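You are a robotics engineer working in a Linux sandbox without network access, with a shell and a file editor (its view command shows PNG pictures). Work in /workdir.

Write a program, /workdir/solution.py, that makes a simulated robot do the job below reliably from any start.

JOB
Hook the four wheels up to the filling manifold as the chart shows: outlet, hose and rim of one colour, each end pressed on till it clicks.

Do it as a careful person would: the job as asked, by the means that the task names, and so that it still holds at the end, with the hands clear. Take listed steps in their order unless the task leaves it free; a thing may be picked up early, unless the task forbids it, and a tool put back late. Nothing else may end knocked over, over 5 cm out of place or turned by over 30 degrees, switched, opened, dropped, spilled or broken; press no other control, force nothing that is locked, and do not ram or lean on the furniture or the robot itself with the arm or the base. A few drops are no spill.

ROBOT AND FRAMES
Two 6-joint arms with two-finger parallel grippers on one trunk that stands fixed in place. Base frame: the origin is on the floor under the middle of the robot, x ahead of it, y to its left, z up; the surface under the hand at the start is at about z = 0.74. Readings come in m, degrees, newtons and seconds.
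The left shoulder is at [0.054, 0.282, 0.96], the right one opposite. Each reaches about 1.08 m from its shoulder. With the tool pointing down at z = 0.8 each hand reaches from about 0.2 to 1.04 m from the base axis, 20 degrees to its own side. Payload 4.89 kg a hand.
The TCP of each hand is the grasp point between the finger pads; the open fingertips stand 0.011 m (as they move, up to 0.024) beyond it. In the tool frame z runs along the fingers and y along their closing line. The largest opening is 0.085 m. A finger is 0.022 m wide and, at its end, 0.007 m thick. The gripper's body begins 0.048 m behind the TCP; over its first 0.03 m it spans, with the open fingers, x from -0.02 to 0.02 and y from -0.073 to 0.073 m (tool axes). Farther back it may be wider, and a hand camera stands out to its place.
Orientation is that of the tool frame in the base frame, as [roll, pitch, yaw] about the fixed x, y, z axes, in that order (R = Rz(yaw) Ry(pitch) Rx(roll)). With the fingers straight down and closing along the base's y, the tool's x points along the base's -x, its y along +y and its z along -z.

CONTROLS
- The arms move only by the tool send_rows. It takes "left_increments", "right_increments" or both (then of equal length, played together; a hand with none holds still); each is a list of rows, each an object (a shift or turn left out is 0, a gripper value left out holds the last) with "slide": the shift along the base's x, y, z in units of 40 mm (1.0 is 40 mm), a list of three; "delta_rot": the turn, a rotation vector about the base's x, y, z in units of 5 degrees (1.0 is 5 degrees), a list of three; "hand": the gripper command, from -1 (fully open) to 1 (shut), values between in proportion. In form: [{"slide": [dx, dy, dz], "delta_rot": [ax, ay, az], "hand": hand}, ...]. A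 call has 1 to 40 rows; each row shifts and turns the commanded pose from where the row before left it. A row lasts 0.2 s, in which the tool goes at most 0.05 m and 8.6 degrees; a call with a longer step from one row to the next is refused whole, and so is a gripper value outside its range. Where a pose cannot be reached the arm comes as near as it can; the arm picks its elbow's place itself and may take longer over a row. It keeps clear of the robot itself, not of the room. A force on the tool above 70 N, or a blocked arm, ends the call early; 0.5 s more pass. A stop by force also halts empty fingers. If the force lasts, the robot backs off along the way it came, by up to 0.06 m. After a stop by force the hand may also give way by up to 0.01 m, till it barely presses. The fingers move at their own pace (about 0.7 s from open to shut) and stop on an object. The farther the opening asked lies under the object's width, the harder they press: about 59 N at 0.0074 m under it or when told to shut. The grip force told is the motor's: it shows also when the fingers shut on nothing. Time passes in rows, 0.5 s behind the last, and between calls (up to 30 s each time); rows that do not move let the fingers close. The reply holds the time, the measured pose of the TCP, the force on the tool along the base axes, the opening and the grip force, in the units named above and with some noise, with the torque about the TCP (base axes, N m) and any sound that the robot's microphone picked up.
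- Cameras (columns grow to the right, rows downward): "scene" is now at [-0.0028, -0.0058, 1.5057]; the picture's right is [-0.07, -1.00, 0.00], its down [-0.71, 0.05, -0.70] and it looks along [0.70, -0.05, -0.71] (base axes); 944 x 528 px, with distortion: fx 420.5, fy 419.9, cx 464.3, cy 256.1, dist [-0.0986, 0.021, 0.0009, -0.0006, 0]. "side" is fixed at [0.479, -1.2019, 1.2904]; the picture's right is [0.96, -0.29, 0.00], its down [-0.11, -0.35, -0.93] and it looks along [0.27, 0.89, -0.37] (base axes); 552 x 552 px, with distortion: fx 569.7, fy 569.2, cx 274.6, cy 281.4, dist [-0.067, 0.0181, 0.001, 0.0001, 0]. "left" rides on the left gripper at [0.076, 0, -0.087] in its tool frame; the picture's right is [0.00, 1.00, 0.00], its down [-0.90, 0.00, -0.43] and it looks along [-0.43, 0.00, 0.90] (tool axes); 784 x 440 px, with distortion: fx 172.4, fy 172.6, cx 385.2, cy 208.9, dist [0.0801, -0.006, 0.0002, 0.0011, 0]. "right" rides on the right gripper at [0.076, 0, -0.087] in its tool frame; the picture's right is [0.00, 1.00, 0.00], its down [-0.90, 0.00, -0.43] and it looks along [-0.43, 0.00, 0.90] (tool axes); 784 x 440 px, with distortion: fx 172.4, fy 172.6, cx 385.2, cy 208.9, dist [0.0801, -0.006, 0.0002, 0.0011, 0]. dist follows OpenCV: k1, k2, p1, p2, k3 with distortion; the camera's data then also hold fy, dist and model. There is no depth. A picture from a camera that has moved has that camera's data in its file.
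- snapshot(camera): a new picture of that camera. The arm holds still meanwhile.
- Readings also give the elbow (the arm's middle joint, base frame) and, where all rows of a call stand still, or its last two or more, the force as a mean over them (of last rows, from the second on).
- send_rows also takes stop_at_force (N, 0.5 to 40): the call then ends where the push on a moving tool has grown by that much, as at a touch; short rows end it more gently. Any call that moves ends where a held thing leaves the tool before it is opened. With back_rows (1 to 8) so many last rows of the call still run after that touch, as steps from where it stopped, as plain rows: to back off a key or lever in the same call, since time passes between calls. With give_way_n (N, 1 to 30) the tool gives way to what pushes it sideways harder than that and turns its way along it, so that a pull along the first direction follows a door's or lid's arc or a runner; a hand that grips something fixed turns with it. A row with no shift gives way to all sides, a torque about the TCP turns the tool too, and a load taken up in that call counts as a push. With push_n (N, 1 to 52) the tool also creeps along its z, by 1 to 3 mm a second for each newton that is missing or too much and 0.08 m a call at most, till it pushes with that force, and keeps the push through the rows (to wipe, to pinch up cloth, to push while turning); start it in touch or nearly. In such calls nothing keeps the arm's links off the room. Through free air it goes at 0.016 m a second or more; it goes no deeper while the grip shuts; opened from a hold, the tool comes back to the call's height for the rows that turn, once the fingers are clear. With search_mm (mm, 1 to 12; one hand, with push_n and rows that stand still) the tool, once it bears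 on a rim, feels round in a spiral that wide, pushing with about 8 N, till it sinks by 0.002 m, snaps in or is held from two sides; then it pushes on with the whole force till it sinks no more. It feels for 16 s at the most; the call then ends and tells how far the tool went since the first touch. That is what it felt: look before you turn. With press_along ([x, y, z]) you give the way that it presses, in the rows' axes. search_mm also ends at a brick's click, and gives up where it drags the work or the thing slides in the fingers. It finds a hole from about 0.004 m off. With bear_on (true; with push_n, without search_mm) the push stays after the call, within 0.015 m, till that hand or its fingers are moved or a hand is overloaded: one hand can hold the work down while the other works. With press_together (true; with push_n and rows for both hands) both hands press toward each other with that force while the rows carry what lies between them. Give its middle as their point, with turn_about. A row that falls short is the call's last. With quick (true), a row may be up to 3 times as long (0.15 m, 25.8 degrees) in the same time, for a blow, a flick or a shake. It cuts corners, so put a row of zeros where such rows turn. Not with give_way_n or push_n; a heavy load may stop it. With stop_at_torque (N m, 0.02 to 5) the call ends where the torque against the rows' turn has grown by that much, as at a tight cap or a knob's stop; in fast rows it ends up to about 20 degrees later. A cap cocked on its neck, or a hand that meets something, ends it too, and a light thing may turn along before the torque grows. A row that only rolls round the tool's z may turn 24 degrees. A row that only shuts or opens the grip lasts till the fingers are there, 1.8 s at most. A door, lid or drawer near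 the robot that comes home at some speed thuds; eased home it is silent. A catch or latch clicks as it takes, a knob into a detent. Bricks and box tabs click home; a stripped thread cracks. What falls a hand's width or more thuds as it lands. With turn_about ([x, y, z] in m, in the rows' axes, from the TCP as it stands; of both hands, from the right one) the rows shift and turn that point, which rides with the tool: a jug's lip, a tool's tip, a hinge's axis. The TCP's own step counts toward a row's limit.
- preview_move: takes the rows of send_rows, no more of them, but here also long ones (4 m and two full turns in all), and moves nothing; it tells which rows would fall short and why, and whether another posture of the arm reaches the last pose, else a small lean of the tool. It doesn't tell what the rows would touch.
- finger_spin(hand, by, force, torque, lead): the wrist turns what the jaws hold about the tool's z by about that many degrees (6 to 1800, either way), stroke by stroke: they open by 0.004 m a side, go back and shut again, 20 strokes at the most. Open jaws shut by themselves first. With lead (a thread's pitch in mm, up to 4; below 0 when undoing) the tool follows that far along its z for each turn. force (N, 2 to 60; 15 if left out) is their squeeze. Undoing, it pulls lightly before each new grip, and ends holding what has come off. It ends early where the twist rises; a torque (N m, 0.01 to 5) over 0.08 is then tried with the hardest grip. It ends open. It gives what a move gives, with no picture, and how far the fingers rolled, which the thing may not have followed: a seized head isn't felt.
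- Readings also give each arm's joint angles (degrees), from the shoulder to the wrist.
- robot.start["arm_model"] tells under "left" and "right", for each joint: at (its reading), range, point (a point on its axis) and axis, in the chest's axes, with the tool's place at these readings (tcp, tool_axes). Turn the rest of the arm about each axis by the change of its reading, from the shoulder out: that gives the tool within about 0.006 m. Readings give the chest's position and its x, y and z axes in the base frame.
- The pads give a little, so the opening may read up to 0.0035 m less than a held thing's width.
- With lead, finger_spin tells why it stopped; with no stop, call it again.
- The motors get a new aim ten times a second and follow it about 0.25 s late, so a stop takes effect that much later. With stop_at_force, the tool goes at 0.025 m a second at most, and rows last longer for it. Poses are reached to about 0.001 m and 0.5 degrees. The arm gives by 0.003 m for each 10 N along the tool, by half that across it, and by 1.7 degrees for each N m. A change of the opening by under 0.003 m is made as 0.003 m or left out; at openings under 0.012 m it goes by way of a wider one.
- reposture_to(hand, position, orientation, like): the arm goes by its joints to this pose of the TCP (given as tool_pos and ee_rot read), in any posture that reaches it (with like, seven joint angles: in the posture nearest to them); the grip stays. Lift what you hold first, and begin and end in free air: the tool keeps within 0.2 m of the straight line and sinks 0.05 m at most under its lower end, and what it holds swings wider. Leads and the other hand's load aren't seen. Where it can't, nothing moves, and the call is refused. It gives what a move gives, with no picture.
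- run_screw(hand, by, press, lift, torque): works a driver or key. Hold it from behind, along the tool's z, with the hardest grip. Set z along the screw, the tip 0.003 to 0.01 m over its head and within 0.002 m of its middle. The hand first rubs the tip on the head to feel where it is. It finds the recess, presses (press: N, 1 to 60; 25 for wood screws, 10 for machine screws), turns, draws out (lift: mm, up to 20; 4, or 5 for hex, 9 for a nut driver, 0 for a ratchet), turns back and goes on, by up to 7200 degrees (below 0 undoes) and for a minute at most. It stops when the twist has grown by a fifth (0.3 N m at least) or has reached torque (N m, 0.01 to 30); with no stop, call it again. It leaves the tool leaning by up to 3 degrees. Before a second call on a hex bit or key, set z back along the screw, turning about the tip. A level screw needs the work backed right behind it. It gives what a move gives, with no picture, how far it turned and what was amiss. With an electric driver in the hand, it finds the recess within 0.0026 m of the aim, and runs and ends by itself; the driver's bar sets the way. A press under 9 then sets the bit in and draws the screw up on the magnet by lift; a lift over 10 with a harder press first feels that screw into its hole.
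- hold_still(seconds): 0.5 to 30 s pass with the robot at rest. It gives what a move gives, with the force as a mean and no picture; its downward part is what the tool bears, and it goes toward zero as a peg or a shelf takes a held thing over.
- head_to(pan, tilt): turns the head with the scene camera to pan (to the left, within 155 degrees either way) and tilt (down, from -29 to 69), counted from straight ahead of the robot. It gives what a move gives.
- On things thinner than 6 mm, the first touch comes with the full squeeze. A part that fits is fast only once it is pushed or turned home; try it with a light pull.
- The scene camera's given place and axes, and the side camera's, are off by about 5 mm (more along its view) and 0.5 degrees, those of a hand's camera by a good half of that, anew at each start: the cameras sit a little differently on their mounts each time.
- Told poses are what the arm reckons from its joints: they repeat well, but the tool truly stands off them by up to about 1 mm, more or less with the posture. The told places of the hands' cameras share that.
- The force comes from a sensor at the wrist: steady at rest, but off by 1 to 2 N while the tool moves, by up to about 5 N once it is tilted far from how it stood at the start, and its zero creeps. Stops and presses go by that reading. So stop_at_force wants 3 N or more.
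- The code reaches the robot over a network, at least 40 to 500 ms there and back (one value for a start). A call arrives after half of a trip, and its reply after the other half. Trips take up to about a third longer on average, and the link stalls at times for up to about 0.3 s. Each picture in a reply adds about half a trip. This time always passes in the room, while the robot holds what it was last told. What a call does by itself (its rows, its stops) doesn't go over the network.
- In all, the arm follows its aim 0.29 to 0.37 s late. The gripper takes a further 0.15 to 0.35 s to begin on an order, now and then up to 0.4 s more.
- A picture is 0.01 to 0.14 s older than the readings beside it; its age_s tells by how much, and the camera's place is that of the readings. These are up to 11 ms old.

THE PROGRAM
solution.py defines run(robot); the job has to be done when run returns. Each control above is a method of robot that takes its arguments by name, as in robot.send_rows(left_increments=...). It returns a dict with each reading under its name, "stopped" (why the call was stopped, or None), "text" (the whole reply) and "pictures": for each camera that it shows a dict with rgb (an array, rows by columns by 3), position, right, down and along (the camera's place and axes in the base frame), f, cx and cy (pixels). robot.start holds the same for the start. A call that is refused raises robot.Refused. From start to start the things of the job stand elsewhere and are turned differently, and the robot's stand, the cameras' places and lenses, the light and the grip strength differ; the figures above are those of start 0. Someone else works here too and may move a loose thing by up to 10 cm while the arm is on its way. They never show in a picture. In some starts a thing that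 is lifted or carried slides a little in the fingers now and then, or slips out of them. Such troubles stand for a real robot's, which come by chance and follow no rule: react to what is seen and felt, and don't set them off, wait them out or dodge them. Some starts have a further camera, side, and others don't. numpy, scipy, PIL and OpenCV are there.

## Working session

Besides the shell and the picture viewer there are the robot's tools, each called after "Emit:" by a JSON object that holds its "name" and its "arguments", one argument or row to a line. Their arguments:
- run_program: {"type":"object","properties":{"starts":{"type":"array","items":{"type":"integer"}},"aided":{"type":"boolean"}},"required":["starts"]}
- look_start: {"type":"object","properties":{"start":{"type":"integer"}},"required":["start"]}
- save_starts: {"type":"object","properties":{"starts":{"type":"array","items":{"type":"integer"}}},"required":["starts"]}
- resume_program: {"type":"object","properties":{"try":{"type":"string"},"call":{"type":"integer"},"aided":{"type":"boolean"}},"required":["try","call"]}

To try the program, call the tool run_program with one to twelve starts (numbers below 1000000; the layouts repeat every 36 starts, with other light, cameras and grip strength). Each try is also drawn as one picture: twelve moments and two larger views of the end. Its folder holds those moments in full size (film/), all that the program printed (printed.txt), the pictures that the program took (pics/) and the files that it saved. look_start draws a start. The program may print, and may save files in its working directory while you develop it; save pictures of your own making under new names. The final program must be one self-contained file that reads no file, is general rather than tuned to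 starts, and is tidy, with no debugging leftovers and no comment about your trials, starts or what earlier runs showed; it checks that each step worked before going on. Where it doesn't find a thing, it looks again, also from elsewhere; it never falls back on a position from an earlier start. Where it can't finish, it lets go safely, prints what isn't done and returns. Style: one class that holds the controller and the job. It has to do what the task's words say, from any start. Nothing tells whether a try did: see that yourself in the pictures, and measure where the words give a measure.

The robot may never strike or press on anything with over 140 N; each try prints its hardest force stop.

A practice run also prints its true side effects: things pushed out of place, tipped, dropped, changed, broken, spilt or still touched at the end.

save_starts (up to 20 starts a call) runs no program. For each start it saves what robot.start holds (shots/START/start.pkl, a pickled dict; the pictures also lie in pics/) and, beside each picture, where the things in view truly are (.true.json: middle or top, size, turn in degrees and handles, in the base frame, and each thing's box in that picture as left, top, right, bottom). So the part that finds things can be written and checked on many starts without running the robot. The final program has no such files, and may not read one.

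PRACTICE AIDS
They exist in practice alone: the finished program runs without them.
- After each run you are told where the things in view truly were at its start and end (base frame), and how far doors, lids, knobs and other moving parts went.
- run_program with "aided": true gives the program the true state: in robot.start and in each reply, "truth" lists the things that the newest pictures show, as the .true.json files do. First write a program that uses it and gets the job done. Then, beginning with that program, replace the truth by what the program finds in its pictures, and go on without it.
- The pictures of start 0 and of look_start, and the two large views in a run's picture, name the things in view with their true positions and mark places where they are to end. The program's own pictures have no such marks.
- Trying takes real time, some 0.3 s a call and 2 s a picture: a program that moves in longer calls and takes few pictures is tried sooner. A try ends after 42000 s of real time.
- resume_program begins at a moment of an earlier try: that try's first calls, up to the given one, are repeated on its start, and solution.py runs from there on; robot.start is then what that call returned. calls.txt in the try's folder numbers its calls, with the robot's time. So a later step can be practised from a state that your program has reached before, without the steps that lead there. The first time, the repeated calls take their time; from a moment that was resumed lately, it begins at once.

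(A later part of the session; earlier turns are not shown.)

```bash
cd /workdir && cat src/c_find.py src/c_find2.py
```

```text
# ---------------------------------------------------------------- finding the work

def seen_at(views, images, points):
    """The mean of one image for each view at some points, over the views that show them."""
    total, count = 0, 0.2
    for view, image in zip(views, images):
        uv = project(view, points)
        weight = sample(view.open, uv)
        total, count = total + weight * sample(image, uv), count + weight
    return total / count


def table_grid(z, step):
    return np.stack(np.meshgrid(np.arange(0.45, 1.25, step), np.arange(-0.8, 0.8, step), [z], indexing="ij"), -1)[:, :, 0]


def ring_mean(image, step, inner, outer):
    span = np.arange(-int(outer / step), int(outer / step) + 1) * step
    distance = np.hypot(*np.meshgrid(span, span))
    ring = ((distance >= inner) & (distance <= outer)).astype(float)
    return cv2.filter2D(image, -1, ring / ring.sum())


def darkness(view, colour):
    return np.clip((0.42 - view.value) / 0.2, 0, 1) * (1 - view.paint[colour])


def find_wheel(views, colour):
    """The middle of the rim of this colour: a painted disc inside a dark tyre."""
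    step = 0.003
    grid = table_grid(RIM_TOP, step)
    paint = seen_at(views, [view.paint[colour] for view in views], grid)
    dark = seen_at(views, [darkness(view, colour) for view in views], grid)
    score = ring_mean(paint, step, 0.04, RIM_RADIUS) * ring_mean(dark, step, RIM_RADIUS + 0.001, 0.075)
    if score.max() < 0.2:
        return None
    best = grid[np.unravel_index(score.argmax(), score.shape)]
    weight = np.clip(score - 0.9 * score.max(), 0, None) * (np.linalg.norm(grid - best, axis=-1) < 0.02)
    return np.tensordot(weight, grid, 2) / weight.sum()


def rim_mask(view, wheel, radius, grow=0):
    return outline_mask(view.value.shape, [project(view, cone(wheel, UP, 0, 0, radius))], grow)


def find_valve(views, colour, wheel):
    """The top of a wheel's valve, from its black stem against the rim."""
    dark = [darkness(view, colour) for view in views]
    inside = [view.open * rim_mask(view, wheel, RIM_RADIUS - 0.004) for view in views]
    places = np.array([wheel + radius * level(angle) for angle in range(0, 360, 3)
                       for radius in VALVE_OFFSET + np.array([-0.003, 0, 0.003])])
    stems = places[:, None] + np.linspace(-0.015, 0.022, 8)[:, None] * UP
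    score = seen_at(views, [image * mask for image, mask in zip(dark, inside)], stems).mean(1)
    start = at_height(places[score.argmax()], VALVE_TOP)

    def solids(x):
        top = start + (x[0], x[1], 0)
        return [(cone(top, DOWN, 0.011, STEM_LENGTH, 0.005, 0.0062), [1])]

    patches = [patch_around(view, solids((0, 0))[0][0], [image], mask) for view, image, mask in zip(views, dark, inside)]
    patches = [patch for patch in patches if patch]
    if len(patches) < 2:
        return None
    x, misfit = fit_solids(solids, patches, [0.004, 0.004])
    return start + (x[0], x[1], 0) if misfit < 0.8 else None


def outlet_solids(top):
    """An outlet's brass mouth and nut and its painted sleeve, with their values as (paint, brass)."""
    return [(cone(top, DOWN, 0, 0.002, 0.0085), (0, 1)), (cone(top, DOWN, 0.002, 0.016, 0.012), (1, 0)),
            (cone(top, DOWN, 0.016, 0.028, 0.0095), (0, 1))]


def find_manifold(views, wheels):
    """The middle and the direction of the row of outlets, and the top of the outlet of each colour."""
    step = 0.003
    grid = table_grid(OUTLET_TOP - 0.008, step)
    maps = []
    for colour in PAINT:
        paint = seen_at(views, [view.paint[colour] for view in views], grid)
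        paint[np.linalg.norm(grid - wheels[colour], axis=-1) < TYRE_RADIUS] = 0
        maps.append(ring_mean(paint, step, 0.008, 0.013) - ring_mean(paint, step, 0.02, 0.028))
    slots = (np.arange(4) - 1.5) * OUTLET_PITCH
    best = Record(score=0.8)
    for yaw in range(0, 180, 2):
        moved = [[np.roll(image, -np.round(slot * level(yaw)[:2] / step).astype(int), (0, 1)) for image in maps]
                 for slot in slots]
        cell = np.unravel_index(np.sum([np.max(slot, 0) for slot in moved], 0).argmax(), maps[0].shape)
        for order in permutations(range(4)):
            score = sum(moved[slot][colour][cell] for colour, slot in enumerate(order))
            if score > best.score:
                best = Record(score=score, middle=at_height(grid[cell], OUTLET_TOP), yaw=yaw, slots=slots[list(order)])
    if best.score <= 0.8:
        return None

    def tops(x):
        return best.middle + (x[0], x[1], 0) + best.slots[:, None] * level(best.yaw + np.degrees(x[2]))

    def solids(x):
        channel = dict(zip(PAINT, np.eye(4)))
        return [(points, paint * channel[colour] + brass * channel["yellow"])
                for colour, top in zip(PAINT, tops(x)) for points, (paint, brass) in outlet_solids(top)]

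    patches = [patch_around(view, np.vstack([points for points, _ in outlet_solids(top)]), view.paint.values(), view.open)
               for view in views for top in tops(np.zeros(3))]
    x, _ = fit_solids(solids, [patch for patch in patches if patch], [0.004, 0.004, 0.06])
    along = level(best.yaw + np.degrees(x[2]))
    return Record(middle=tops(x).mean(0), along=along, front=np.cross(UP, along), outlets=dict(zip(PAINT, tops(x))))


def clearance(scene, points):
    """How far points lie outside the wheels, the valves, the manifold and the hose ends that are on."""
    def outside(sideways, top):
        above = points[..., 2] - top
        return np.hypot(np.maximum(sideways, 0), np.maximum(above, 0)) + np.minimum(np.maximum(sideways, above), 0)

    def post(place, radius, top):
        return outside(np.hypot(points[..., 0] - place[0], points[..., 1] - place[1]) - radius, top)

    manifold = scene.manifold
    along = np.abs((points - manifold.middle) @ manifold.along)
    before = (points - manifold.middle) @ manifold.front
    gaps = [outside(np.maximum(along - 0.102, np.abs(before) - 0.018), TABLE + 0.04),
            outside(np.maximum(along - 0.117, np.abs(before) - 0.026), TABLE + 0.007),
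            outside(np.maximum(along - 0.008, np.abs(before + 0.033) - 0.033), TABLE + 0.032)]
    for colour in PAINT:
        gaps += [post(scene.wheels[colour], TYRE_RADIUS, TYRE_TOP), post(scene.sockets[colour, "chuck"], 0.0065, VALVE_TOP),
                 post(scene.sockets[colour, "plug"], 0.012, OUTLET_TOP)]
    for colour, kind in scene.on:
        gaps.append(post(scene.sockets[colour, kind], 0.0105, FITTING[kind].seated + 0.035))
    return np.min(gaps, 0)


def other_end(kind):
    return "chuck" if kind == "plug" else "plug"


def seated_middle(scene, colour, kind):
    return at_height(scene.sockets[colour, kind], FITTING[kind].seated)


def hose_pixels(view, scene, colour):
    """Where a view can show a hose of this colour: not where fixed things have the same colour."""
    fixed = [cone(scene.wheels[colour], UP, 0, 0, RIM_RADIUS + 0.003)]
    fixed += [cone(top, DOWN, 0, 0.03, 0.013) for (paint, kind), top in scene.sockets.items()
              if kind == "plug" and colour in (paint, "yellow")]
    if colour == "yellow":
        fixed.append(cone(at_height(scene.manifold.middle, TABLE + 0.022), scene.manifold.front, -0.016, -0.036, 0.011))
    return view.open * ~outline_mask(view.value.shape, [project(view, points) for points in fixed], 1)


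def trace_hose(views, scene, colour):
    """Points where the views agree on this colour, and how thick the painted thing is at each."""
    masks = [hose_pixels(view, scene, colour) for view in views]
    paints = [view.paint[colour] * mask for view, mask in zip(views, masks)]
    radii = [cv2.distanceTransform((paint > 0.5).astype(np.uint8), cv2.DIST_L2, 5) for paint in paints]
    near = [cv2.GaussianBlur(paint, (0, 0), 1.0) for paint in paints]
    heights = TABLE + np.arange(0.004, 0.27, 0.002)
    points, thickness = [np.zeros((0, 3))], [np.zeros(0)]
    for view, radius in zip(views, radii):
        ridge = (radius > 0) & (radius >= cv2.dilate(radius, np.ones((3, 3), np.uint8)) - 0.5)
        rows, columns = np.nonzero(ridge)
        _, some = np.unique(rows // 3 * 1000 + columns // 3, return_index=True)
        if not len(some):
            continue
        rays = rays_of(view, np.column_stack([columns[some], rows[some]]))
        rays = rays[rays[:, 2] < -0.35 * np.linalg.norm(rays, axis=1)]
        line = view.place + rays[:, None] * ((heights - view.place[2]) / rays[:, 2:])[..., None]
        shown = seen = width = 0
        for other, mask, paint, size in zip(views, masks, near, radii):
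            uv = project(other, line)
            depth = (line - other.place) @ other.axes[2]
            stretch = 1 + other.lens.dist[0] * np.minimum(((line - other.place) ** 2).sum(-1) / depth ** 2 - 1, 4)
            hit = np.minimum(sample(paint, uv) / 0.8, 1)
            shown, seen = shown + hit, seen + sample(mask, uv)
            width = width + hit * (sample(size, uv) - 0.5) * depth / other.lens.f / stretch
        width = width / (shown + 1e-6)
        score = shown / (seen + 1) - 0.3 * (heights - TABLE) + 10 * np.minimum(width, 0.008)
        score[:, :4] += 0.08
        offset = line - scene.manifold.middle
        score[(np.abs(offset @ scene.manifold.front + 0.04) > 0.35) | (np.abs(offset @ scene.manifold.along) > 0.65)] = 0
        score[clearance(scene, line) < -0.025] = 0
        best = np.arange(len(line)), score.argmax(1)
        sure = (score[best] > 0.6) & (shown[best] > 1.7)
        points.append(line[best][sure])
        thickness.append(2 * width[best][sure])
    points, thickness = np.vstack(points), np.concatenate(thickness)
    dense = cKDTree(points).query_ball_point(points, 0.008, return_length=True) >= 4
    seats = [top for socket, top in scene.sockets.items() if socket in scene.on and socket[0] == colour]
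    borne = np.any([points[:, 2] < TABLE + 0.13] + [np.linalg.norm(points - top, axis=1) < 0.26 for top in seats], 0)
    return points[dense & borne], thickness[dense & borne]


def thinned(points):
    """One point for each small cell, without those that stand alone or in small specks."""
    points = points[np.unique(np.round(points / 0.005), axis=0, return_index=True)[1]]
    _, groups = connected_components(np.linalg.norm(points[:, None] - points, axis=-1) < 0.015, directed=False)
    return points[np.bincount(groups)[groups] >= 6]


def fitting_solids(colour, kind, middle, axis):
    """A hose end's parts, with their values as (its paint, brass)."""
    yellow = int(colour == "yellow")
    values = {"paint": (1, yellow), "brass": (0.85 * yellow, 0.85), "steel": (0, 0)}
    return [(cone(middle, axis, start, end, radius), values[material]) for start, end, radius, material in FITTING[kind].parts]


def fitting_patches(views, scene, colour, middle, axis):
    """The pixels around a hose end in each view, without those in which other things hide it."""
    patches = []
    for view in views:
        patch = patch_around(view, cone(middle, axis, -0.026, 0.028, 0.013), [view.paint[colour], view.paint["yellow"]],
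                             hose_pixels(view, scene, colour))
        if patch:
            rays = rays_of(view, patch.uv)
            rays /= np.linalg.norm(rays, axis=1)[:, None]
            ranges = np.linalg.norm(middle - view.place) - np.arange(0.015, 0.1, 0.008)
            patch.weight = patch.weight * (clearance(scene, view.place + rays[:, None] * ranges[:, None]).min(1) > -0.001)
            if colour != "yellow":
                patch.ground[:, 1] = patch.shown[:, 1]
            if patch.weight.mean() > 0.3:
                patches.append(patch)
    return patches


def fit_fitting(patches, colour, kind, middle, axis, spread=(0.006, 0.006, 0.006, 0.5, 0.5)):
    """The pose of a hose end near a guess. The spread is along it, up, sideways, and for its turns up and sideways."""
    up, sideways = across(axis)

    def pose(x):
        return middle + x[:3] @ [axis, up, sideways], unit(axis + x[3:] @ [up, sideways])

    x, misfit = fit_solids(lambda x: fitting_solids(colour, kind, *pose(x)), patches, spread)
    return Record(colour=colour, kind=kind, middle=pose(x)[0], axis=pose(x)[1], misfit=misfit)


def rested(patches, fit, slack):
    """A hose end that lies within some slack of flat on the table is fitted so; none reaches into the table."""
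    if fit.middle[2] + 0.02 * abs(fit.axis[2]) < TABLE + GRIP_WIDTH / 2 + slack:
        return fit_fitting(patches, fit.colour, fit.kind, at_height(fit.middle, TABLE + GRIP_WIDTH / 2),
                           unit(fit.axis * (1, 1, 0)), (0.004, 1e-6, 0.004, 1e-5, 0.3))
    lowest = min(points[:, 2].min() for points, _ in fitting_solids(fit.colour, fit.kind, fit.middle, fit.axis)[2:])
    fit.middle = fit.middle + max(TABLE - lowest, 0) * UP
    return fit


DIRECTIONS = np.array([np.sqrt(1 - z * z) * level(137.508 * i) + z * UP for i, z in enumerate(np.linspace(-1, 1, 500))])


def fitting_near(views, scene, colour, middle):
    """The hose end that fits best about a place, whichever way it points."""
    views = sorted(views, key=lambda view: np.linalg.norm(view.place - middle))
    tails = middle + DIRECTIONS[:, None] * np.array([-0.05, -0.04, -0.033, -0.028, -0.008, 0.008, 0.03])[:, None]
    paint = seen_at(views, [view.paint[colour] * hose_pixels(view, scene, colour) for view in views], tails)
    score = paint @ [0.4, 0.6, 0.8, 0.6, 0.5, 0.5, -0.5]
    score[middle[2] - 0.02 * np.abs(DIRECTIONS[:, 2]) < TABLE + 0.001] -= 1
    axes = []
    while len(axes) < 8:
        axes.append(DIRECTIONS[score.argmax()])
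        score[DIRECTIONS @ axes[-1] > 0.9] = -9
    patches = fitting_patches(views, scene, colour, middle, axes[0])[:4]
    if len(patches) < 2:
        return None
    axis = min(axes, key=lambda axis: min(misfit_of(fitting_solids(colour, kind, middle, axis), patches) for kind in FITTING))
    patches = fitting_patches(views, scene, colour, middle, axis)[:4]
    if len(patches) < 2:
        return None
    fit = min((fit_fitting(patches, colour, kind, middle, axis) for kind in FITTING), key=lambda fit: fit.misfit)
    return rested(patches, fit, 0.005) if fit.misfit < GOOD_FIT else None


def find_fittings(views, scene, colour, points, thickness):
    """The loose ends of a hose, by kind, from the thick places among its points."""
    thick = (thickness > 0.011) & (thickness < 0.026) & (clearance(scene, points) > -0.02)
    for socket, top in scene.sockets.items():
        thick &= np.linalg.norm(points - top - 0.015 * UP * (socket in scene.on), axis=1) > 0.02
    if colour == "yellow":
        for (paint, _), fit in scene.ends.items():
            thick &= (np.linalg.norm(points - fit.middle - 0.017 * fit.axis, axis=1) > 0.012) | (paint == colour)
    points, weights = points[thick], (thickness[thick] - 0.01) ** 2
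    found = {}
    for _ in range(6):
        if len(points) < 2:
            break
        near = np.linalg.norm(points[:, None] - points, axis=-1) < 0.012
        group = near[(near @ weights).argmax()]
        middle = np.average(points[group], 0, weights[group])
        rest = np.linalg.norm(points - middle, axis=1) > 0.024
        points, weights = points[rest], weights[rest]
        fit = fitting_near(views, scene, colour, middle)
        if fit and fit.misfit < found.get(fit.kind, Record(misfit=1)).misfit:
            found[fit.kind] = fit
    return found


def refit(views, scene, fit):
    """A hose end fitted anew in close views; None if it does not show there."""
    spread = (0.004, 0.004, 0.004, 0.3, 0.3) if len(views) > 1 else (0.003, 0.0001, 0.003, 0.003, 0.1)
    for _ in range(2):
        patches = fitting_patches(views, scene, fit.colour, fit.middle, fit.axis)
        if len(patches) < len(views):
            return None
        fit = fit_fitting(patches, fit.colour, fit.kind, fit.middle, fit.axis, spread)
    fit = rested(patches, fit, 0.003)
    other = fitting_solids(fit.colour, other_end(fit.kind), fit.middle, fit.axis)
    return fit if fit.misfit < min(GOOD_FIT, misfit_of(other, patches) + 0.03) else None


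def held_pose(view, scene, fit, held):
    """Where a hose end sits between the fingers now, in the tool frame; None if it does not show there."""
    position, rotation = view.tool
    inward = np.cross((0, 1, 0), held.axis)

    def pose(x):
        return held.middle + x[0] * held.axis + x[1] * inward, unit(held.axis + x[2] * inward)

    def solids(x):
        middle, axis = pose(x)
        return fitting_solids(fit.colour, fit.kind, position + rotation @ middle, rotation @ axis)

    patch = patch_around(view, np.vstack([points for points, _ in solids(np.zeros(3))]),
                         [view.paint[fit.colour], view.paint["yellow"]], view.open)
    if fit.colour != "yellow":
        patch.ground[:, 1] = patch.shown[:, 1]
    x, misfit = fit_solids(solids, [patch], (0.005, 0.0003, 0.02))
    middle, axis = pose(x)
    return Record(middle=middle, axis=axis, misfit=misfit) if misfit < 0.6 else None


def standing(views, scene, colour, kind):
    """How well, 0 to 1, the hose's colour shows right over a socket, at an end's grip and where its hose begins."""
    points = seated_middle(scene, colour, kind) + np.array([0, 0.03])[:, None] * UP
    return seen_at(views, [cv2.dilate(view.paint[colour], np.ones((5, 5))) for view in views], points).min()
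```

```bash
cd /workdir && cat src/d_arm.py src/e_plan.py
```

```text
# ---------------------------------------------------------------- the arms

def leaning(azimuth, lean):
    """The tool pointing down with its camera looking toward an azimuth, leaning that way by some degrees."""
    return turn(UP, azimuth) @ turn((0, 1, 0), -lean) @ np.diag([-1.0, 1.0, -1.0])


def posture(hand, position, rotation):
    """The arm at a pose: its wrist angles, the middles of its wrist joints and the reach it has to spare."""
    side, z = SIDE[hand], rotation[:, 2]
    last = position - 0.2418 * z
    from_base = last - (0.06, 0.42 * side, 0.96)
    heading = azimuth_of(from_base) + side * np.degrees(np.arcsin(min(0.134 / np.hypot(*from_base[:2]), 1)))
    ahead, left = level(heading), level(heading + 90)
    link = unit(np.cross(z, left))
    middle = last - 0.1 * link
    span = np.hypot((from_base - 0.1 * link) @ ahead, middle[2] - 0.96)
    angles = np.degrees([np.radians(heading), np.arctan2(link[2], link @ ahead), np.arcsin(z @ left),
                         np.arctan2(np.cross(link, rotation[:, 0]) @ z, -link @ rotation[:, 0])])
    return Record(angles=angles, joints=np.array([last, middle, middle + 0.127 * side * left]), spare=0.817 - span)


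def wrist_rotation(angles):
    """The tool's rotation at the wrist angles that posture gives."""
    heading, pitch, sway, roll = angles
    return (Rotation.from_euler("ZYX", [heading, -pitch, sway], degrees=True).as_matrix()
            @ turn(UP, roll) @ np.diag([-1.0, 1.0, -1.0]))


def reachable(hand, position, rotation, spare=0.012):
    arm = posture(hand, position, rotation)
    _, pitch, sway, roll = np.abs(arm.angles)
    return arm.spare > spare and pitch < 95 and sway < 72 and roll < 168


def within_reach(hand, pose):
    """The pose, drawn in toward the shoulder as far as the arm's reach asks."""
    position, rotation = pose
    inward = unit(np.array([0.06, 0.42 * SIDE[hand], position[2]]) - position)
    for _ in range(60):
        if posture(hand, position, rotation).spare > 0.014:
            break
        position = position + 0.01 * inward
    return position, rotation


def between(hand, start, end, step):
    """Poses from one to another, a row apart, with the wrist's joints turning evenly."""
    first, last = posture(hand, *start).angles, posture(hand, *end).angles
    count = 1 + int(max(np.linalg.norm(end[0] - start[0]) / step, np.abs(last - first).sum() / ROW_TURN))
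    return [(start[0] + (end[0] - start[0]) * part, wrist_rotation(first + (last - first) * part))
            for part in np.arange(1, count + 1) / count]


def rows_through(poses):
    return [{"slide": ((p1 - p0) / 0.04).tolist(),
             "delta_rot": (Rotation.from_matrix(r1 @ r0.T).as_rotvec(degrees=True) / 5).tolist()}
            for (p0, r0), (p1, r1) in zip(poses, poses[1:])]


def grip_value(opening):
    return float(np.interp(opening, [0, 0.0195, 0.0405, OPEN], [1, 0.55, 0.05, -1]))


# ---------------------------------------------------------------- room for the gripper

@lru_cache
def gripper_points(opening):
    return np.vstack([block_points(block, 0.009) for block in gripper_blocks(opening)])


def placed(pose, points):
    return pose[0] + points @ pose[1].T


def moved(pose, offset):
    return pose[0] + offset, pose[1]


def count_inside(blocks, poses, points, margin=0.005):
    """How many of the points lie in or close to some blocks of the tool, in any of some poses."""
    x, y, z = np.array([(points - position) @ rotation for position, rotation in poses]).T
    inside = np.zeros(x.shape, bool)
    for one, other in np.array(blocks):
        part = np.clip((z - one[0]) / (other[0] - one[0]), 0, 1)
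        near_z, x0, x1, y0, y1 = (start + part * (end - start) for start, end in zip(one, other))
        inside |= np.max([np.abs(z - near_z), x0 - x, x - x1, y0 - y, y - y1], 0) < margin
    return inside.any(1).sum()


def room_of(scene, poses, opening):
    """The least gap between the gripper in some poses and the things that do not give way."""
    return clearance(scene, np.vstack([placed(pose, gripper_points(opening)) for pose in poses])).min()


def other_hoses(scene, colour):
    """Points on the hoses of the other colours and on their loose ends."""
    points = [cloud for paint, cloud in scene.hoses.items() if paint != colour]
    points += [cone(fit.middle, fit.axis, start, end, radius - 0.003)[::4] for fit in scene.ends.values()
               if fit.colour != colour for start, end, radius, _ in FITTING[fit.kind].parts]
    return np.vstack(points)


def can_reach(scene, hand, poses):
    """Whether an arm gets to all these poses with its wrist clear of the table and the work."""
    if not all(reachable(hand, *pose) for pose in poses):
        return False
    joints = np.vstack([posture(hand, *pose).joints for pose in poses])
    return min(clearance(scene, joints).min(), joints[:, 2].min() - TABLE) > 0.08


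def holding(held, place, azimuth, dip=90):
    """The tool's pose with the held end at a place, its tip dipping by some degrees, its hose toward an azimuth."""
    cos, sin = np.cos(np.radians(dip)), np.sin(np.radians(dip))
    rotation = (frame(sin * DOWN - cos * level(azimuth), cos * DOWN + sin * level(azimuth))
                @ frame(held.axis, np.array([0, 0, 1.0])).T)
    return place - rotation @ held.middle, rotation


def facing(pose):
    """The azimuth toward which a pose leads the hose of a held end."""
    return azimuth_of(np.cross(DOWN, pose[1][:, 1]))


def in_tool(pose, fit):
    return Record(middle=(fit.middle - pose[0]) @ pose[1], axis=fit.axis @ pose[1])


def grasps_of(scene, fit):
    """The ways to take a hose end, the fingers slanting so that its tip stands free, or else a piece of hose."""
    slants, least_depth = ((90, 65, 45), 0.002) if fit.kind == "hose" else ((45, 55, 65, 75), 0.0055)
    own = scene.hoses[fit.colour]
    soft = np.vstack([other_hoses(scene, fit.colour), own[np.linalg.norm(own - fit.middle, axis=1) > 0.045]])
    soft = soft[np.linalg.norm((soft - fit.middle)[:, :2], axis=1) < 0.2]
    up, sideways = across(fit.axis)
    options = []
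    for slant, roll in product(slants, range(-180, 180, 12)):
        inward = -np.cos(np.radians(roll)) * up - np.sin(np.radians(roll)) * sideways
        rotation = frame(np.cos(np.radians(slant)) * fit.axis + np.sin(np.radians(slant)) * inward, fit.axis)
        corner = fit.middle + fit.axis * min(0, 0.016 - 0.022 * np.sin(np.radians(slant)))
        touching = corner - rotation @ (-0.011, 0, finger_reach(GRIP_WIDTH)), rotation
        for opening in (0.036, 0.027):
            lowest = min(placed(touching, gripper_points(width))[:, 2].min() for width in (opening, GRIP_WIDTH))
            depth = min(0.012, (lowest - TABLE - 0.0012) / max(-inward[2], 0.05))
            if depth < least_depth or inward[2] > 0.3:
                continue
            pose = moved(touching, inward * depth)
            way_in = [moved(pose, -inward * back) for back in (0, 0.012, 0.03, APPROACH)]
            room = room_of(scene, way_in[::2], opening)
            if room < 0.002:
                continue
            way_in += [moved(way_in[-1], rise * UP) for rise in (0.03, 0.07, 0.11, 0.15)]
            tip = finger_reach(opening)
            jaws = [[(z, -0.011, 0.011, -opening / 2 - 0.008, opening / 2 + 0.008) for z in (tip, tip - 0.035)]]
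            cost = (0.05 * abs(slant - slants[0]) + 400 * max(least_depth + 0.002 - depth, 0) + 0.6 * (opening < 0.03)
                    + 300 * max(0.008 - room, 0) + 0.5 * (1 + rotation[2, 2]) + 0.003 * abs(roll)
                    + 0.5 * count_inside(jaws, [pose], soft, 0.0035)
                    + 0.1 * count_inside(gripper_blocks(opening), way_in, soft))
            options.append(Record(pose=pose, inward=inward, opening=opening, slant=slant, cost=cost,
                                  held=in_tool(pose, fit)))
    return options


def best_grasp(scene, hand, grasps, luck):
    """The cheapest of some grasps that a hand can reach. Luck adds to each cost, so that a second try differs."""
    for grasp in sorted(grasps, key=lambda grasp: grasp.cost + luck()):
        if can_reach(scene, hand, [grasp.pose, moved(grasp.pose, -APPROACH * grasp.inward)]):
            return grasp
    return None


def look_poses(scene, hand, fit, grasp):
    """Two poses of the open gripper over a grasp from which its camera sees the hose end."""
    soft = np.vstack(list(scene.hoses.values()))
    sideways = unit(grasp.pose[1][:, 1] * (1, 1, 0))
    targets = cone(fit.middle, fit.axis, -0.025, 0.02, 0.008)[::4]
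    options = []
    for rise, ahead in product((0.015, 0.045, 0.08, 0.12, 0.17), (-0.04, 0, 0.04)):
        over = moved(grasp.pose, rise * UP + ahead * np.cross(sideways, UP) - APPROACH * grasp.inward)
        poses = [moved(over, side * (0.036 + 0.25 * rise) * sideways) for side in (1, 0, -1)]
        if can_reach(scene, hand, poses) and room_of(scene, poses, OPEN) > 0.008:
            cost = 20 * rise + 0.3 * count_inside(gripper_blocks(OPEN), poses + [moved(poses[0], 0.06 * UP)], soft, 0.01)
            for pose in poses[::2]:
                sight = np.linspace(placed(pose, CAMERA_PLACE), targets, 16)[2:].reshape(-1, 3)
                cost += 0.1 * count_inside(gripper_blocks(OPEN)[:-1], [pose], sight, 0.002)
            options.append((cost, poses[::2]))
    return min(options, key=lambda option: option[0], default=(0, []))[1]


def seatings_of(scene, fit, held):
    """The azimuths from which a held end can be pressed on and left again, with what each costs."""
    place, soft = seated_middle(scene, fit.colour, fit.kind), other_hoses(scene, fit.colour)
    options = []
    for azimuth in range(-130, 131, 10):
        pose = holding(held, place, azimuth)
        way = [pose, moved(pose, 0.035 * UP), moved(pose, 0.075 * UP), moved(pose, 0.015 * UP - 0.04 * level(azimuth))]
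        room = room_of(scene, way[::3], LET_GO)
        if room > 0.002:
            cost = 300 * max(0.005 - room, 0) + 0.08 * count_inside(gripper_blocks(LET_GO), way, soft)
            options.append(Record(azimuth=azimuth, place=place, way=way, cost=cost))
    return options


# ---------------------------------------------------------------- leading a hose

def hose_length(scene, colour):
    outer = np.linalg.norm(scene.sockets[colour, "plug"] - scene.manifold.middle) > OUTLET_PITCH
    return OUTER_HOSE if outer else INNER_HOSE


def anchor_of(scene, colour):
    """The socket of the end that is on, for a hose that is begun; None for a loose one."""
    return next((scene.sockets[colour, kind] for kind in FITTING if (colour, kind) in scene.on), None)


def runs_from(points, place):
    """How far along a traced hose its points lie from the one nearest to a place."""
    gaps = np.linalg.norm(points[:, None] - points, axis=-1)
    links = np.maximum(gaps * (gaps < 0.02), minimum_spanning_tree(gaps).toarray())
    return dijkstra(links, directed=False, indices=np.linalg.norm(points - place, axis=1).argmin())


def far_end(scene, colour, place):
    points = np.vstack([scene.hoses[colour], place])
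    return points[runs_from(points, place).argmax()]


def astray(scene, colour):
    """Whether a hose lies over or among the manifold and the wheels."""
    points = scene.hoses[colour]
    behind = (points - scene.manifold.middle) @ scene.manifold.front < 0.015
    return (behind & (clearance(scene, points * (1, 1, 0) + (TABLE + 0.03) * UP) < 0.005)).sum() > 5


def landing_cost(scene, colour, spot):
    """How ill a spot suits a hose's free end. It belongs on the open strip in front of the manifold."""
    spot = at_height(spot, TABLE + 0.01)
    offset = spot - scene.manifold.middle
    before, room = offset @ scene.manifold.front, clearance(scene, spot)
    if not 0.02 < before < 0.18 or abs(offset @ scene.manifold.along) > 0.5 or room < 0.02:
        return np.inf
    gaps = [np.linalg.norm(fit.middle - spot) for fit in scene.ends.values() if fit.colour != colour]
    crowd = sum((np.linalg.norm(points - spot, axis=1) < 0.025).sum() for paint, points in scene.hoses.items() if paint != colour)
    return (50 * max(0.06 - room, 0) + 50 * max(before - 0.125, 0) + 0.04 * crowd
            + sum(30 * max(0.045 - gap, 0) for gap in gaps))


def span_of(link, height):
    """How far off on the table the free end of a taut hose lies when its other end is held at a height."""
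    return np.sqrt(max(link ** 2 - (height - TABLE - 0.01) ** 2, 0))


def towed(scene, link, free, places):
    """Where a hose's free end comes to lie when the hose is led through some places, and what that way costs.

    It costs to draw the end over things, and to push the hose together or swing it round while its end lies.
    """
    path = np.vstack([np.linspace(start, end, 1 + int(np.linalg.norm(end - start) / 0.025), endpoint=False)
                      for start, end in zip(places, places[1:])] + [places[-1]])
    track = []
    for place in path:
        offset = (free - place) * (1, 1, 0)
        offset *= min(1, span_of(link, place[2]) / (np.linalg.norm(offset) + 1e-9))
        free = at_height(place + offset, max(TABLE + 0.01, place[2] - link))
        track.append(free)
    track = np.array(track)
    chords = (track - path) / link
    flatness = np.linalg.norm(chords[:, :2], axis=1)
    caught = sum(clearance(scene, path + part * link * chords) < 0.005 for part in (0.7, 0.85, 1))
    snags = np.linalg.norm(np.diff(track[:, :2], axis=0), axis=1) @ (caught * flatness)[1:]
    pushed = np.maximum(-np.diff(np.linalg.norm(chords, axis=1)), 0).sum()
    swung = np.abs(wrap(np.diff(azimuth_of(chords.T)))) @ (np.minimum(flatness[1:], flatness[:-1]) > 0.15)
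    return free, 10 * snags + 12 * pushed ** 2 + (swung / 90) ** 2


def hoisting(place, free, link):
    """Places that lift a hose from its near end until it hangs clear over where its free end lay."""
    top = at_height(free, TABLE + link + 0.06)
    return [at_height(top + np.cos(angle) * (place - top), place[2] + np.sin(angle) * (top[2] - place[2]))
            for angle in np.radians([22, 45, 68, 90])]


def lowering(landing, place, link):
    """Places that set a hanging hose's free end down on a spot and lay the hose, taut, toward a place."""
    foot, toward = at_height(landing, TABLE + 0.01), unit((place - landing) * (1, 1, 0))
    angles = np.linspace(np.pi / 2, np.arcsin((place[2] - foot[2]) / link), 5)[:-1]
    return [foot + (link + 0.05) * UP] + [foot + link * (np.cos(angle) * toward + np.sin(angle) * UP) for angle in angles]


def sweeping(scene, anchor, start, end, radius, height):
    """Places that swing a hose round the end that is on, by the front, from one place toward another."""
    front = azimuth_of(scene.manifold.front)
    offsets = [(place - anchor)[:2] for place in (start, end)]
    polar = [(wrap(azimuth_of(offset) - front), min(np.linalg.norm(offset), radius)) for offset in offsets]
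    return [at_height(anchor + distance * level(front + angle), height)
            for angle, distance in np.linspace(*polar, 2 + int(abs(polar[1][0] - polar[0][0]) / 25))[:-1]]


def turned_to(anchor, places, azimuths):
    """For each place the azimuth between two given ones that faces an anchor best, beginning with the first."""
    return [azimuths[0]] + [np.clip(azimuth_of(anchor - place), min(azimuths), max(azimuths)) for place in places[1:]]


def way_of(places, azimuths, dips):
    """Places, each with an azimuth and a dip; those given run evenly from the first place to the last."""
    at = np.linspace(1, 0, len(places))[::-1]
    return list(zip(places, *(np.interp(at, np.linspace(0, 1, len(values)), values) for values in (azimuths, dips))))


def trails_of(scene, fit):
    """The ways for a hose's first end to its socket: dragging the hose along, or hanging it up and laying it anew."""
    colour, front = fit.colour, scene.manifold.front
    over, link = at_height(scene.sockets[colour, fit.kind], CARRY), hose_length(scene, colour) - 0.027
    free, span = far_end(scene, colour, fit.middle), span_of(link, CARRY)
    trails = [Record(lift=[at_height(fit.middle, CARRY - 0.04)], carry=[over + before * front], cost=before)
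              for before in (0.09, 0.13, 0.17)]
    for landing in (over + span * level(azimuth) for azimuth in range(-180, 180, 6)):
        if np.isfinite(landing_cost(scene, colour, landing)):
            trails.append(Record(lift=hoisting(fit.middle, free, link), carry=lowering(landing, over, link), cost=2.5))
    soft = other_hoses(scene, colour)
    for trail in trails:
        trail.landing, cost = towed(scene, link, free, [fit.middle] + trail.lift + trail.carry + [over])
        trail.azimuth = azimuth_of(trail.landing - over)
        slack = 1 - np.linalg.norm((trail.landing - over)[:2]) / span
        arch = np.linspace(over, trail.landing, 20)[1:15]
        trail.cost += (cost + landing_cost(scene, colour, trail.landing + 0.04 * slack * front)
                       + 100 * max(0.012 - clearance(scene, arch).min(), 0)
                       + 0.2 * (cKDTree(soft).query(arch)[0] < 0.015).sum())
    return [trail for trail in trails if np.isfinite(trail.cost)]


def layings_of(scene, piece, free):
    """The ways to lay a hose that is held by a piece out straight, with its free end in front of the manifold."""
    manifold, colour, length = scene.manifold, piece.colour, hose_length(scene, piece.colour)
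    anchor, layings = anchor_of(scene, colour), []
    if anchor is not None:
        run = length + 0.03 - piece.beyond
        radius, height = (np.interp(run, (0.08, 0.15, 0.22, 0.28, 0.35, 0.5), values) for values in
                          ((0.04, 0.105, 0.15, 0.21, 0.28, 0.43), (0.16, 0.145, 0.08, 0.025, 0.014, 0.014)))
        for angle in range(-180, 180, 6):
            place = at_height(anchor + radius * level(angle), TABLE + height)
            sweep = sweeping(scene, anchor, piece.middle, place, 0.55 * run, min(CARRY + piece.beyond, CARRY + 0.4 * run))
            cost = landing_cost(scene, colour, anchor + (length - 0.06) * level(angle))
            layings.append(Record(lift=sweep[:1], carry=sweep[1:], place=place, azimuth=wrap(angle + 180), cost=cost))
        return [laying for laying in layings if np.isfinite(laying.cost)]
    link = length - 0.015 - piece.beyond
    ends = np.array([fit.middle for fit in scene.ends.values() if fit.colour != colour]).reshape(-1, 3)
    for before, along, sign in product((0.08, 0.105, 0.13), np.arange(-0.42, 0.43, 0.06), (1, -1)):
        place = at_height(manifold.middle + before * manifold.front + along * manifold.along, TABLE + 0.014)
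        toward = sign * manifold.along
        near_cost = landing_cost(scene, colour, place - piece.beyond * toward)
        low = CARRY - 0.04 + piece.beyond
        for lift, carry, cost in (([at_height(piece.middle, low)], [at_height(place + 0.15 * toward, low)], 0),
                                  (hoisting(piece.middle, free, link), lowering(place + (link + 0.07) * toward, place, link), 2)):
            if np.isfinite(near_cost):
                landing, towing = towed(scene, link, free, [piece.middle] + lift + carry + [place])
                line = np.linspace(place, landing + 0.07 * unit(landing - place), 20)
                cost += (near_cost + towing + landing_cost(scene, colour, line[-1]) + 20 * (link - (landing - place) @ toward)
                         + 60 * np.maximum(0.035 - np.linalg.norm(line[:, None] - ends, axis=-1).min(0), 0).sum())
                layings.append(Record(lift=lift, carry=carry, place=place, azimuth=azimuth_of(toward), cost=cost))
    return [laying for laying in layings if np.isfinite(laying.cost)]


# ---------------------------------------------------------------- plans

def cheapest(scene, plans):
    """The plan that costs least once its ways are turned into poses that the arm can reach; None if there is none."""
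    best = Record(cost=np.inf)
    for plan in sorted(plans, key=lambda plan: plan.cost)[:200]:
        if plan.cost >= best.cost:
            break
        wanted = [holding(plan.grasp.held, *step) for step in plan.lift + plan.carry]
        poses = [within_reach(plan.hand, pose) for pose in wanted]
        if can_reach(scene, plan.hand, poses) and room_of(scene, poses, GRIP_WIDTH) > 0:
            path = [pose for start, end in zip(poses, poses[1:] + [plan.goal]) for pose in between(plan.hand, start, end, 0.03)]
            plan.cost += (8 * sum(np.linalg.norm(pose[0] - aim[0]) for pose, aim in zip(poses, wanted))
                          + 0.08 * count_inside(gripper_blocks(GRIP_WIDTH), path, other_hoses(scene, plan.fit.colour)))
            plan.lift, plan.carry = poses[:len(plan.lift)], poses[len(plan.lift):]
            best = min(best, plan, key=lambda plan: plan.cost)
    return best if np.isfinite(best.cost) else None


def press_plan(scene, fit, hands, luck):
    """The cheapest way to bring a hose end to its socket."""
    grasps, anchor = grasps_of(scene, fit), anchor_of(scene, fit.colour)
    trails = trails_of(scene, fit) if anchor is None else []
    plans = []
    for hand, slant in product(hands, {grasp.slant for grasp in grasps}):
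        grasp = best_grasp(scene, hand, [grasp for grasp in grasps if grasp.slant == slant], luck)
        for seating in seatings_of(scene, fit, grasp.held) if grasp else []:
            if not can_reach(scene, hand, seating.way):
                continue
            azimuths, upright = (facing(grasp.pose), seating.azimuth), 90 - slant
            common = dict(hand=hand, fit=fit, grasp=grasp, seating=seating, goal=seating.way[2])
            cost = grasp.cost + seating.cost + luck() + 30 * max(0.04 - posture(hand, *seating.way[2]).spare, 0)
            for trail in trails:
                plans.append(Record(**common, lift=way_of(trail.lift, azimuths[:1], [upright]), landing=trail.landing,
                                    carry=way_of(trail.carry, azimuths[1:], [upright, 70]),
                                    cost=cost + trail.cost + (wrap(seating.azimuth - trail.azimuth) / 45) ** 2))
            for before in (0, 0.08) if anchor is not None else ():
                via = at_height(seating.place + before * scene.manifold.front, CARRY)
                sweep = sweeping(scene, anchor, fit.middle, via, hose_length(scene, fit.colour) - 0.12, CARRY)
                plans.append(Record(**common, lift=way_of(sweep[:1], azimuths[:1], [70]), landing=anchor,
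                                    carry=way_of(sweep[1:] + [via], turned_to(anchor, sweep, azimuths)[1:] + [azimuths[1]], [90]),
                                    cost=cost + before + 0.3 * (wrap(seating.azimuth - azimuth_of(anchor - seating.place)) / 45) ** 2))
    return cheapest(scene, plans)


def laying_plans(scene, hand, piece, grasp, layings):
    """Plans that lay a hose down in each of some ways, with one hand and one grasp."""
    plans, upright = [], 90 - grasp.slant
    for laying in layings:
        goal = holding(grasp.held, laying.place, laying.azimuth, 0)
        if can_reach(scene, hand, [goal]) and room_of(scene, [goal], LET_GO) > 0.004:
            azimuths = facing(grasp.pose), laying.azimuth
            turning = azimuths if anchor_of(scene, piece.colour) is not None else azimuths[1:]
            plans.append(Record(hand=hand, fit=piece, grasp=grasp, seating=None, goal=goal,
                                lift=way_of(laying.lift, azimuths[:1], [upright]),
                                carry=way_of(laying.carry + [laying.place + 0.04 * UP], turning, [upright, upright, 0]),
                                cost=grasp.cost + laying.cost + 30 * piece.beyond + abs(azimuths[1] - azimuths[0]) / 360))
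    return plans


def pieces_of(scene, colour):
    """Straight pieces of a hose that might be gripped. Each points to the nearest free end, some way beyond it."""
    points, anchor = scene.hoses[colour], anchor_of(scene, colour)
    if len(points) < 10:
        return []
    if anchor is None:
        one = far_end(scene, colour, points.mean(0))
        ways = [runs_from(points, end) for end in (one, far_end(scene, colour, one))]
        wanted = (0.06, 0.1, 0.16)
    else:
        ways = [hose_length(scene, colour) + 0.05 - runs_from(points, anchor + 0.02 * UP)]
        wanted = np.arange(0.06, hose_length(scene, colour) - 0.07, 0.04)
    pieces = []
    for way, beyond in product(ways, wanted):
        near = np.abs(way - beyond) < 0.016
        if near.sum() >= 4 and np.ptp(points[near], axis=0).max() < 0.045:
            middle = points[near].mean(0)
            axis = unit((beyond - way[near]) @ (points[near] - middle))
            if middle[2] < TABLE + 0.008:
                middle, axis = at_height(middle, TABLE + HOSE_WIDTH / 2), unit(axis * (1, 1, 0))
            pieces.append(Record(colour=colour, kind="hose", middle=middle, axis=axis, beyond=beyond))
    return pieces


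def shift_plan(scene, colour, luck):
    """The cheapest way to take a hose by a piece near its end and lay it out in front of the manifold."""
    plans = []
    for piece in pieces_of(scene, colour):
        grasps = grasps_of(scene, piece)
        chosen = {hand: best_grasp(scene, hand, grasps, luck) for hand in SIDE}
        if any(chosen.values()):
            layings = layings_of(scene, piece, far_end(scene, colour, piece.middle + piece.beyond * piece.axis))
            for laying in layings:
                laying.cost += luck()
            plans += [plan for hand, grasp in chosen.items() if grasp for plan in laying_plans(scene, hand, piece, grasp, layings)]
    return cheapest(scene, plans)
```

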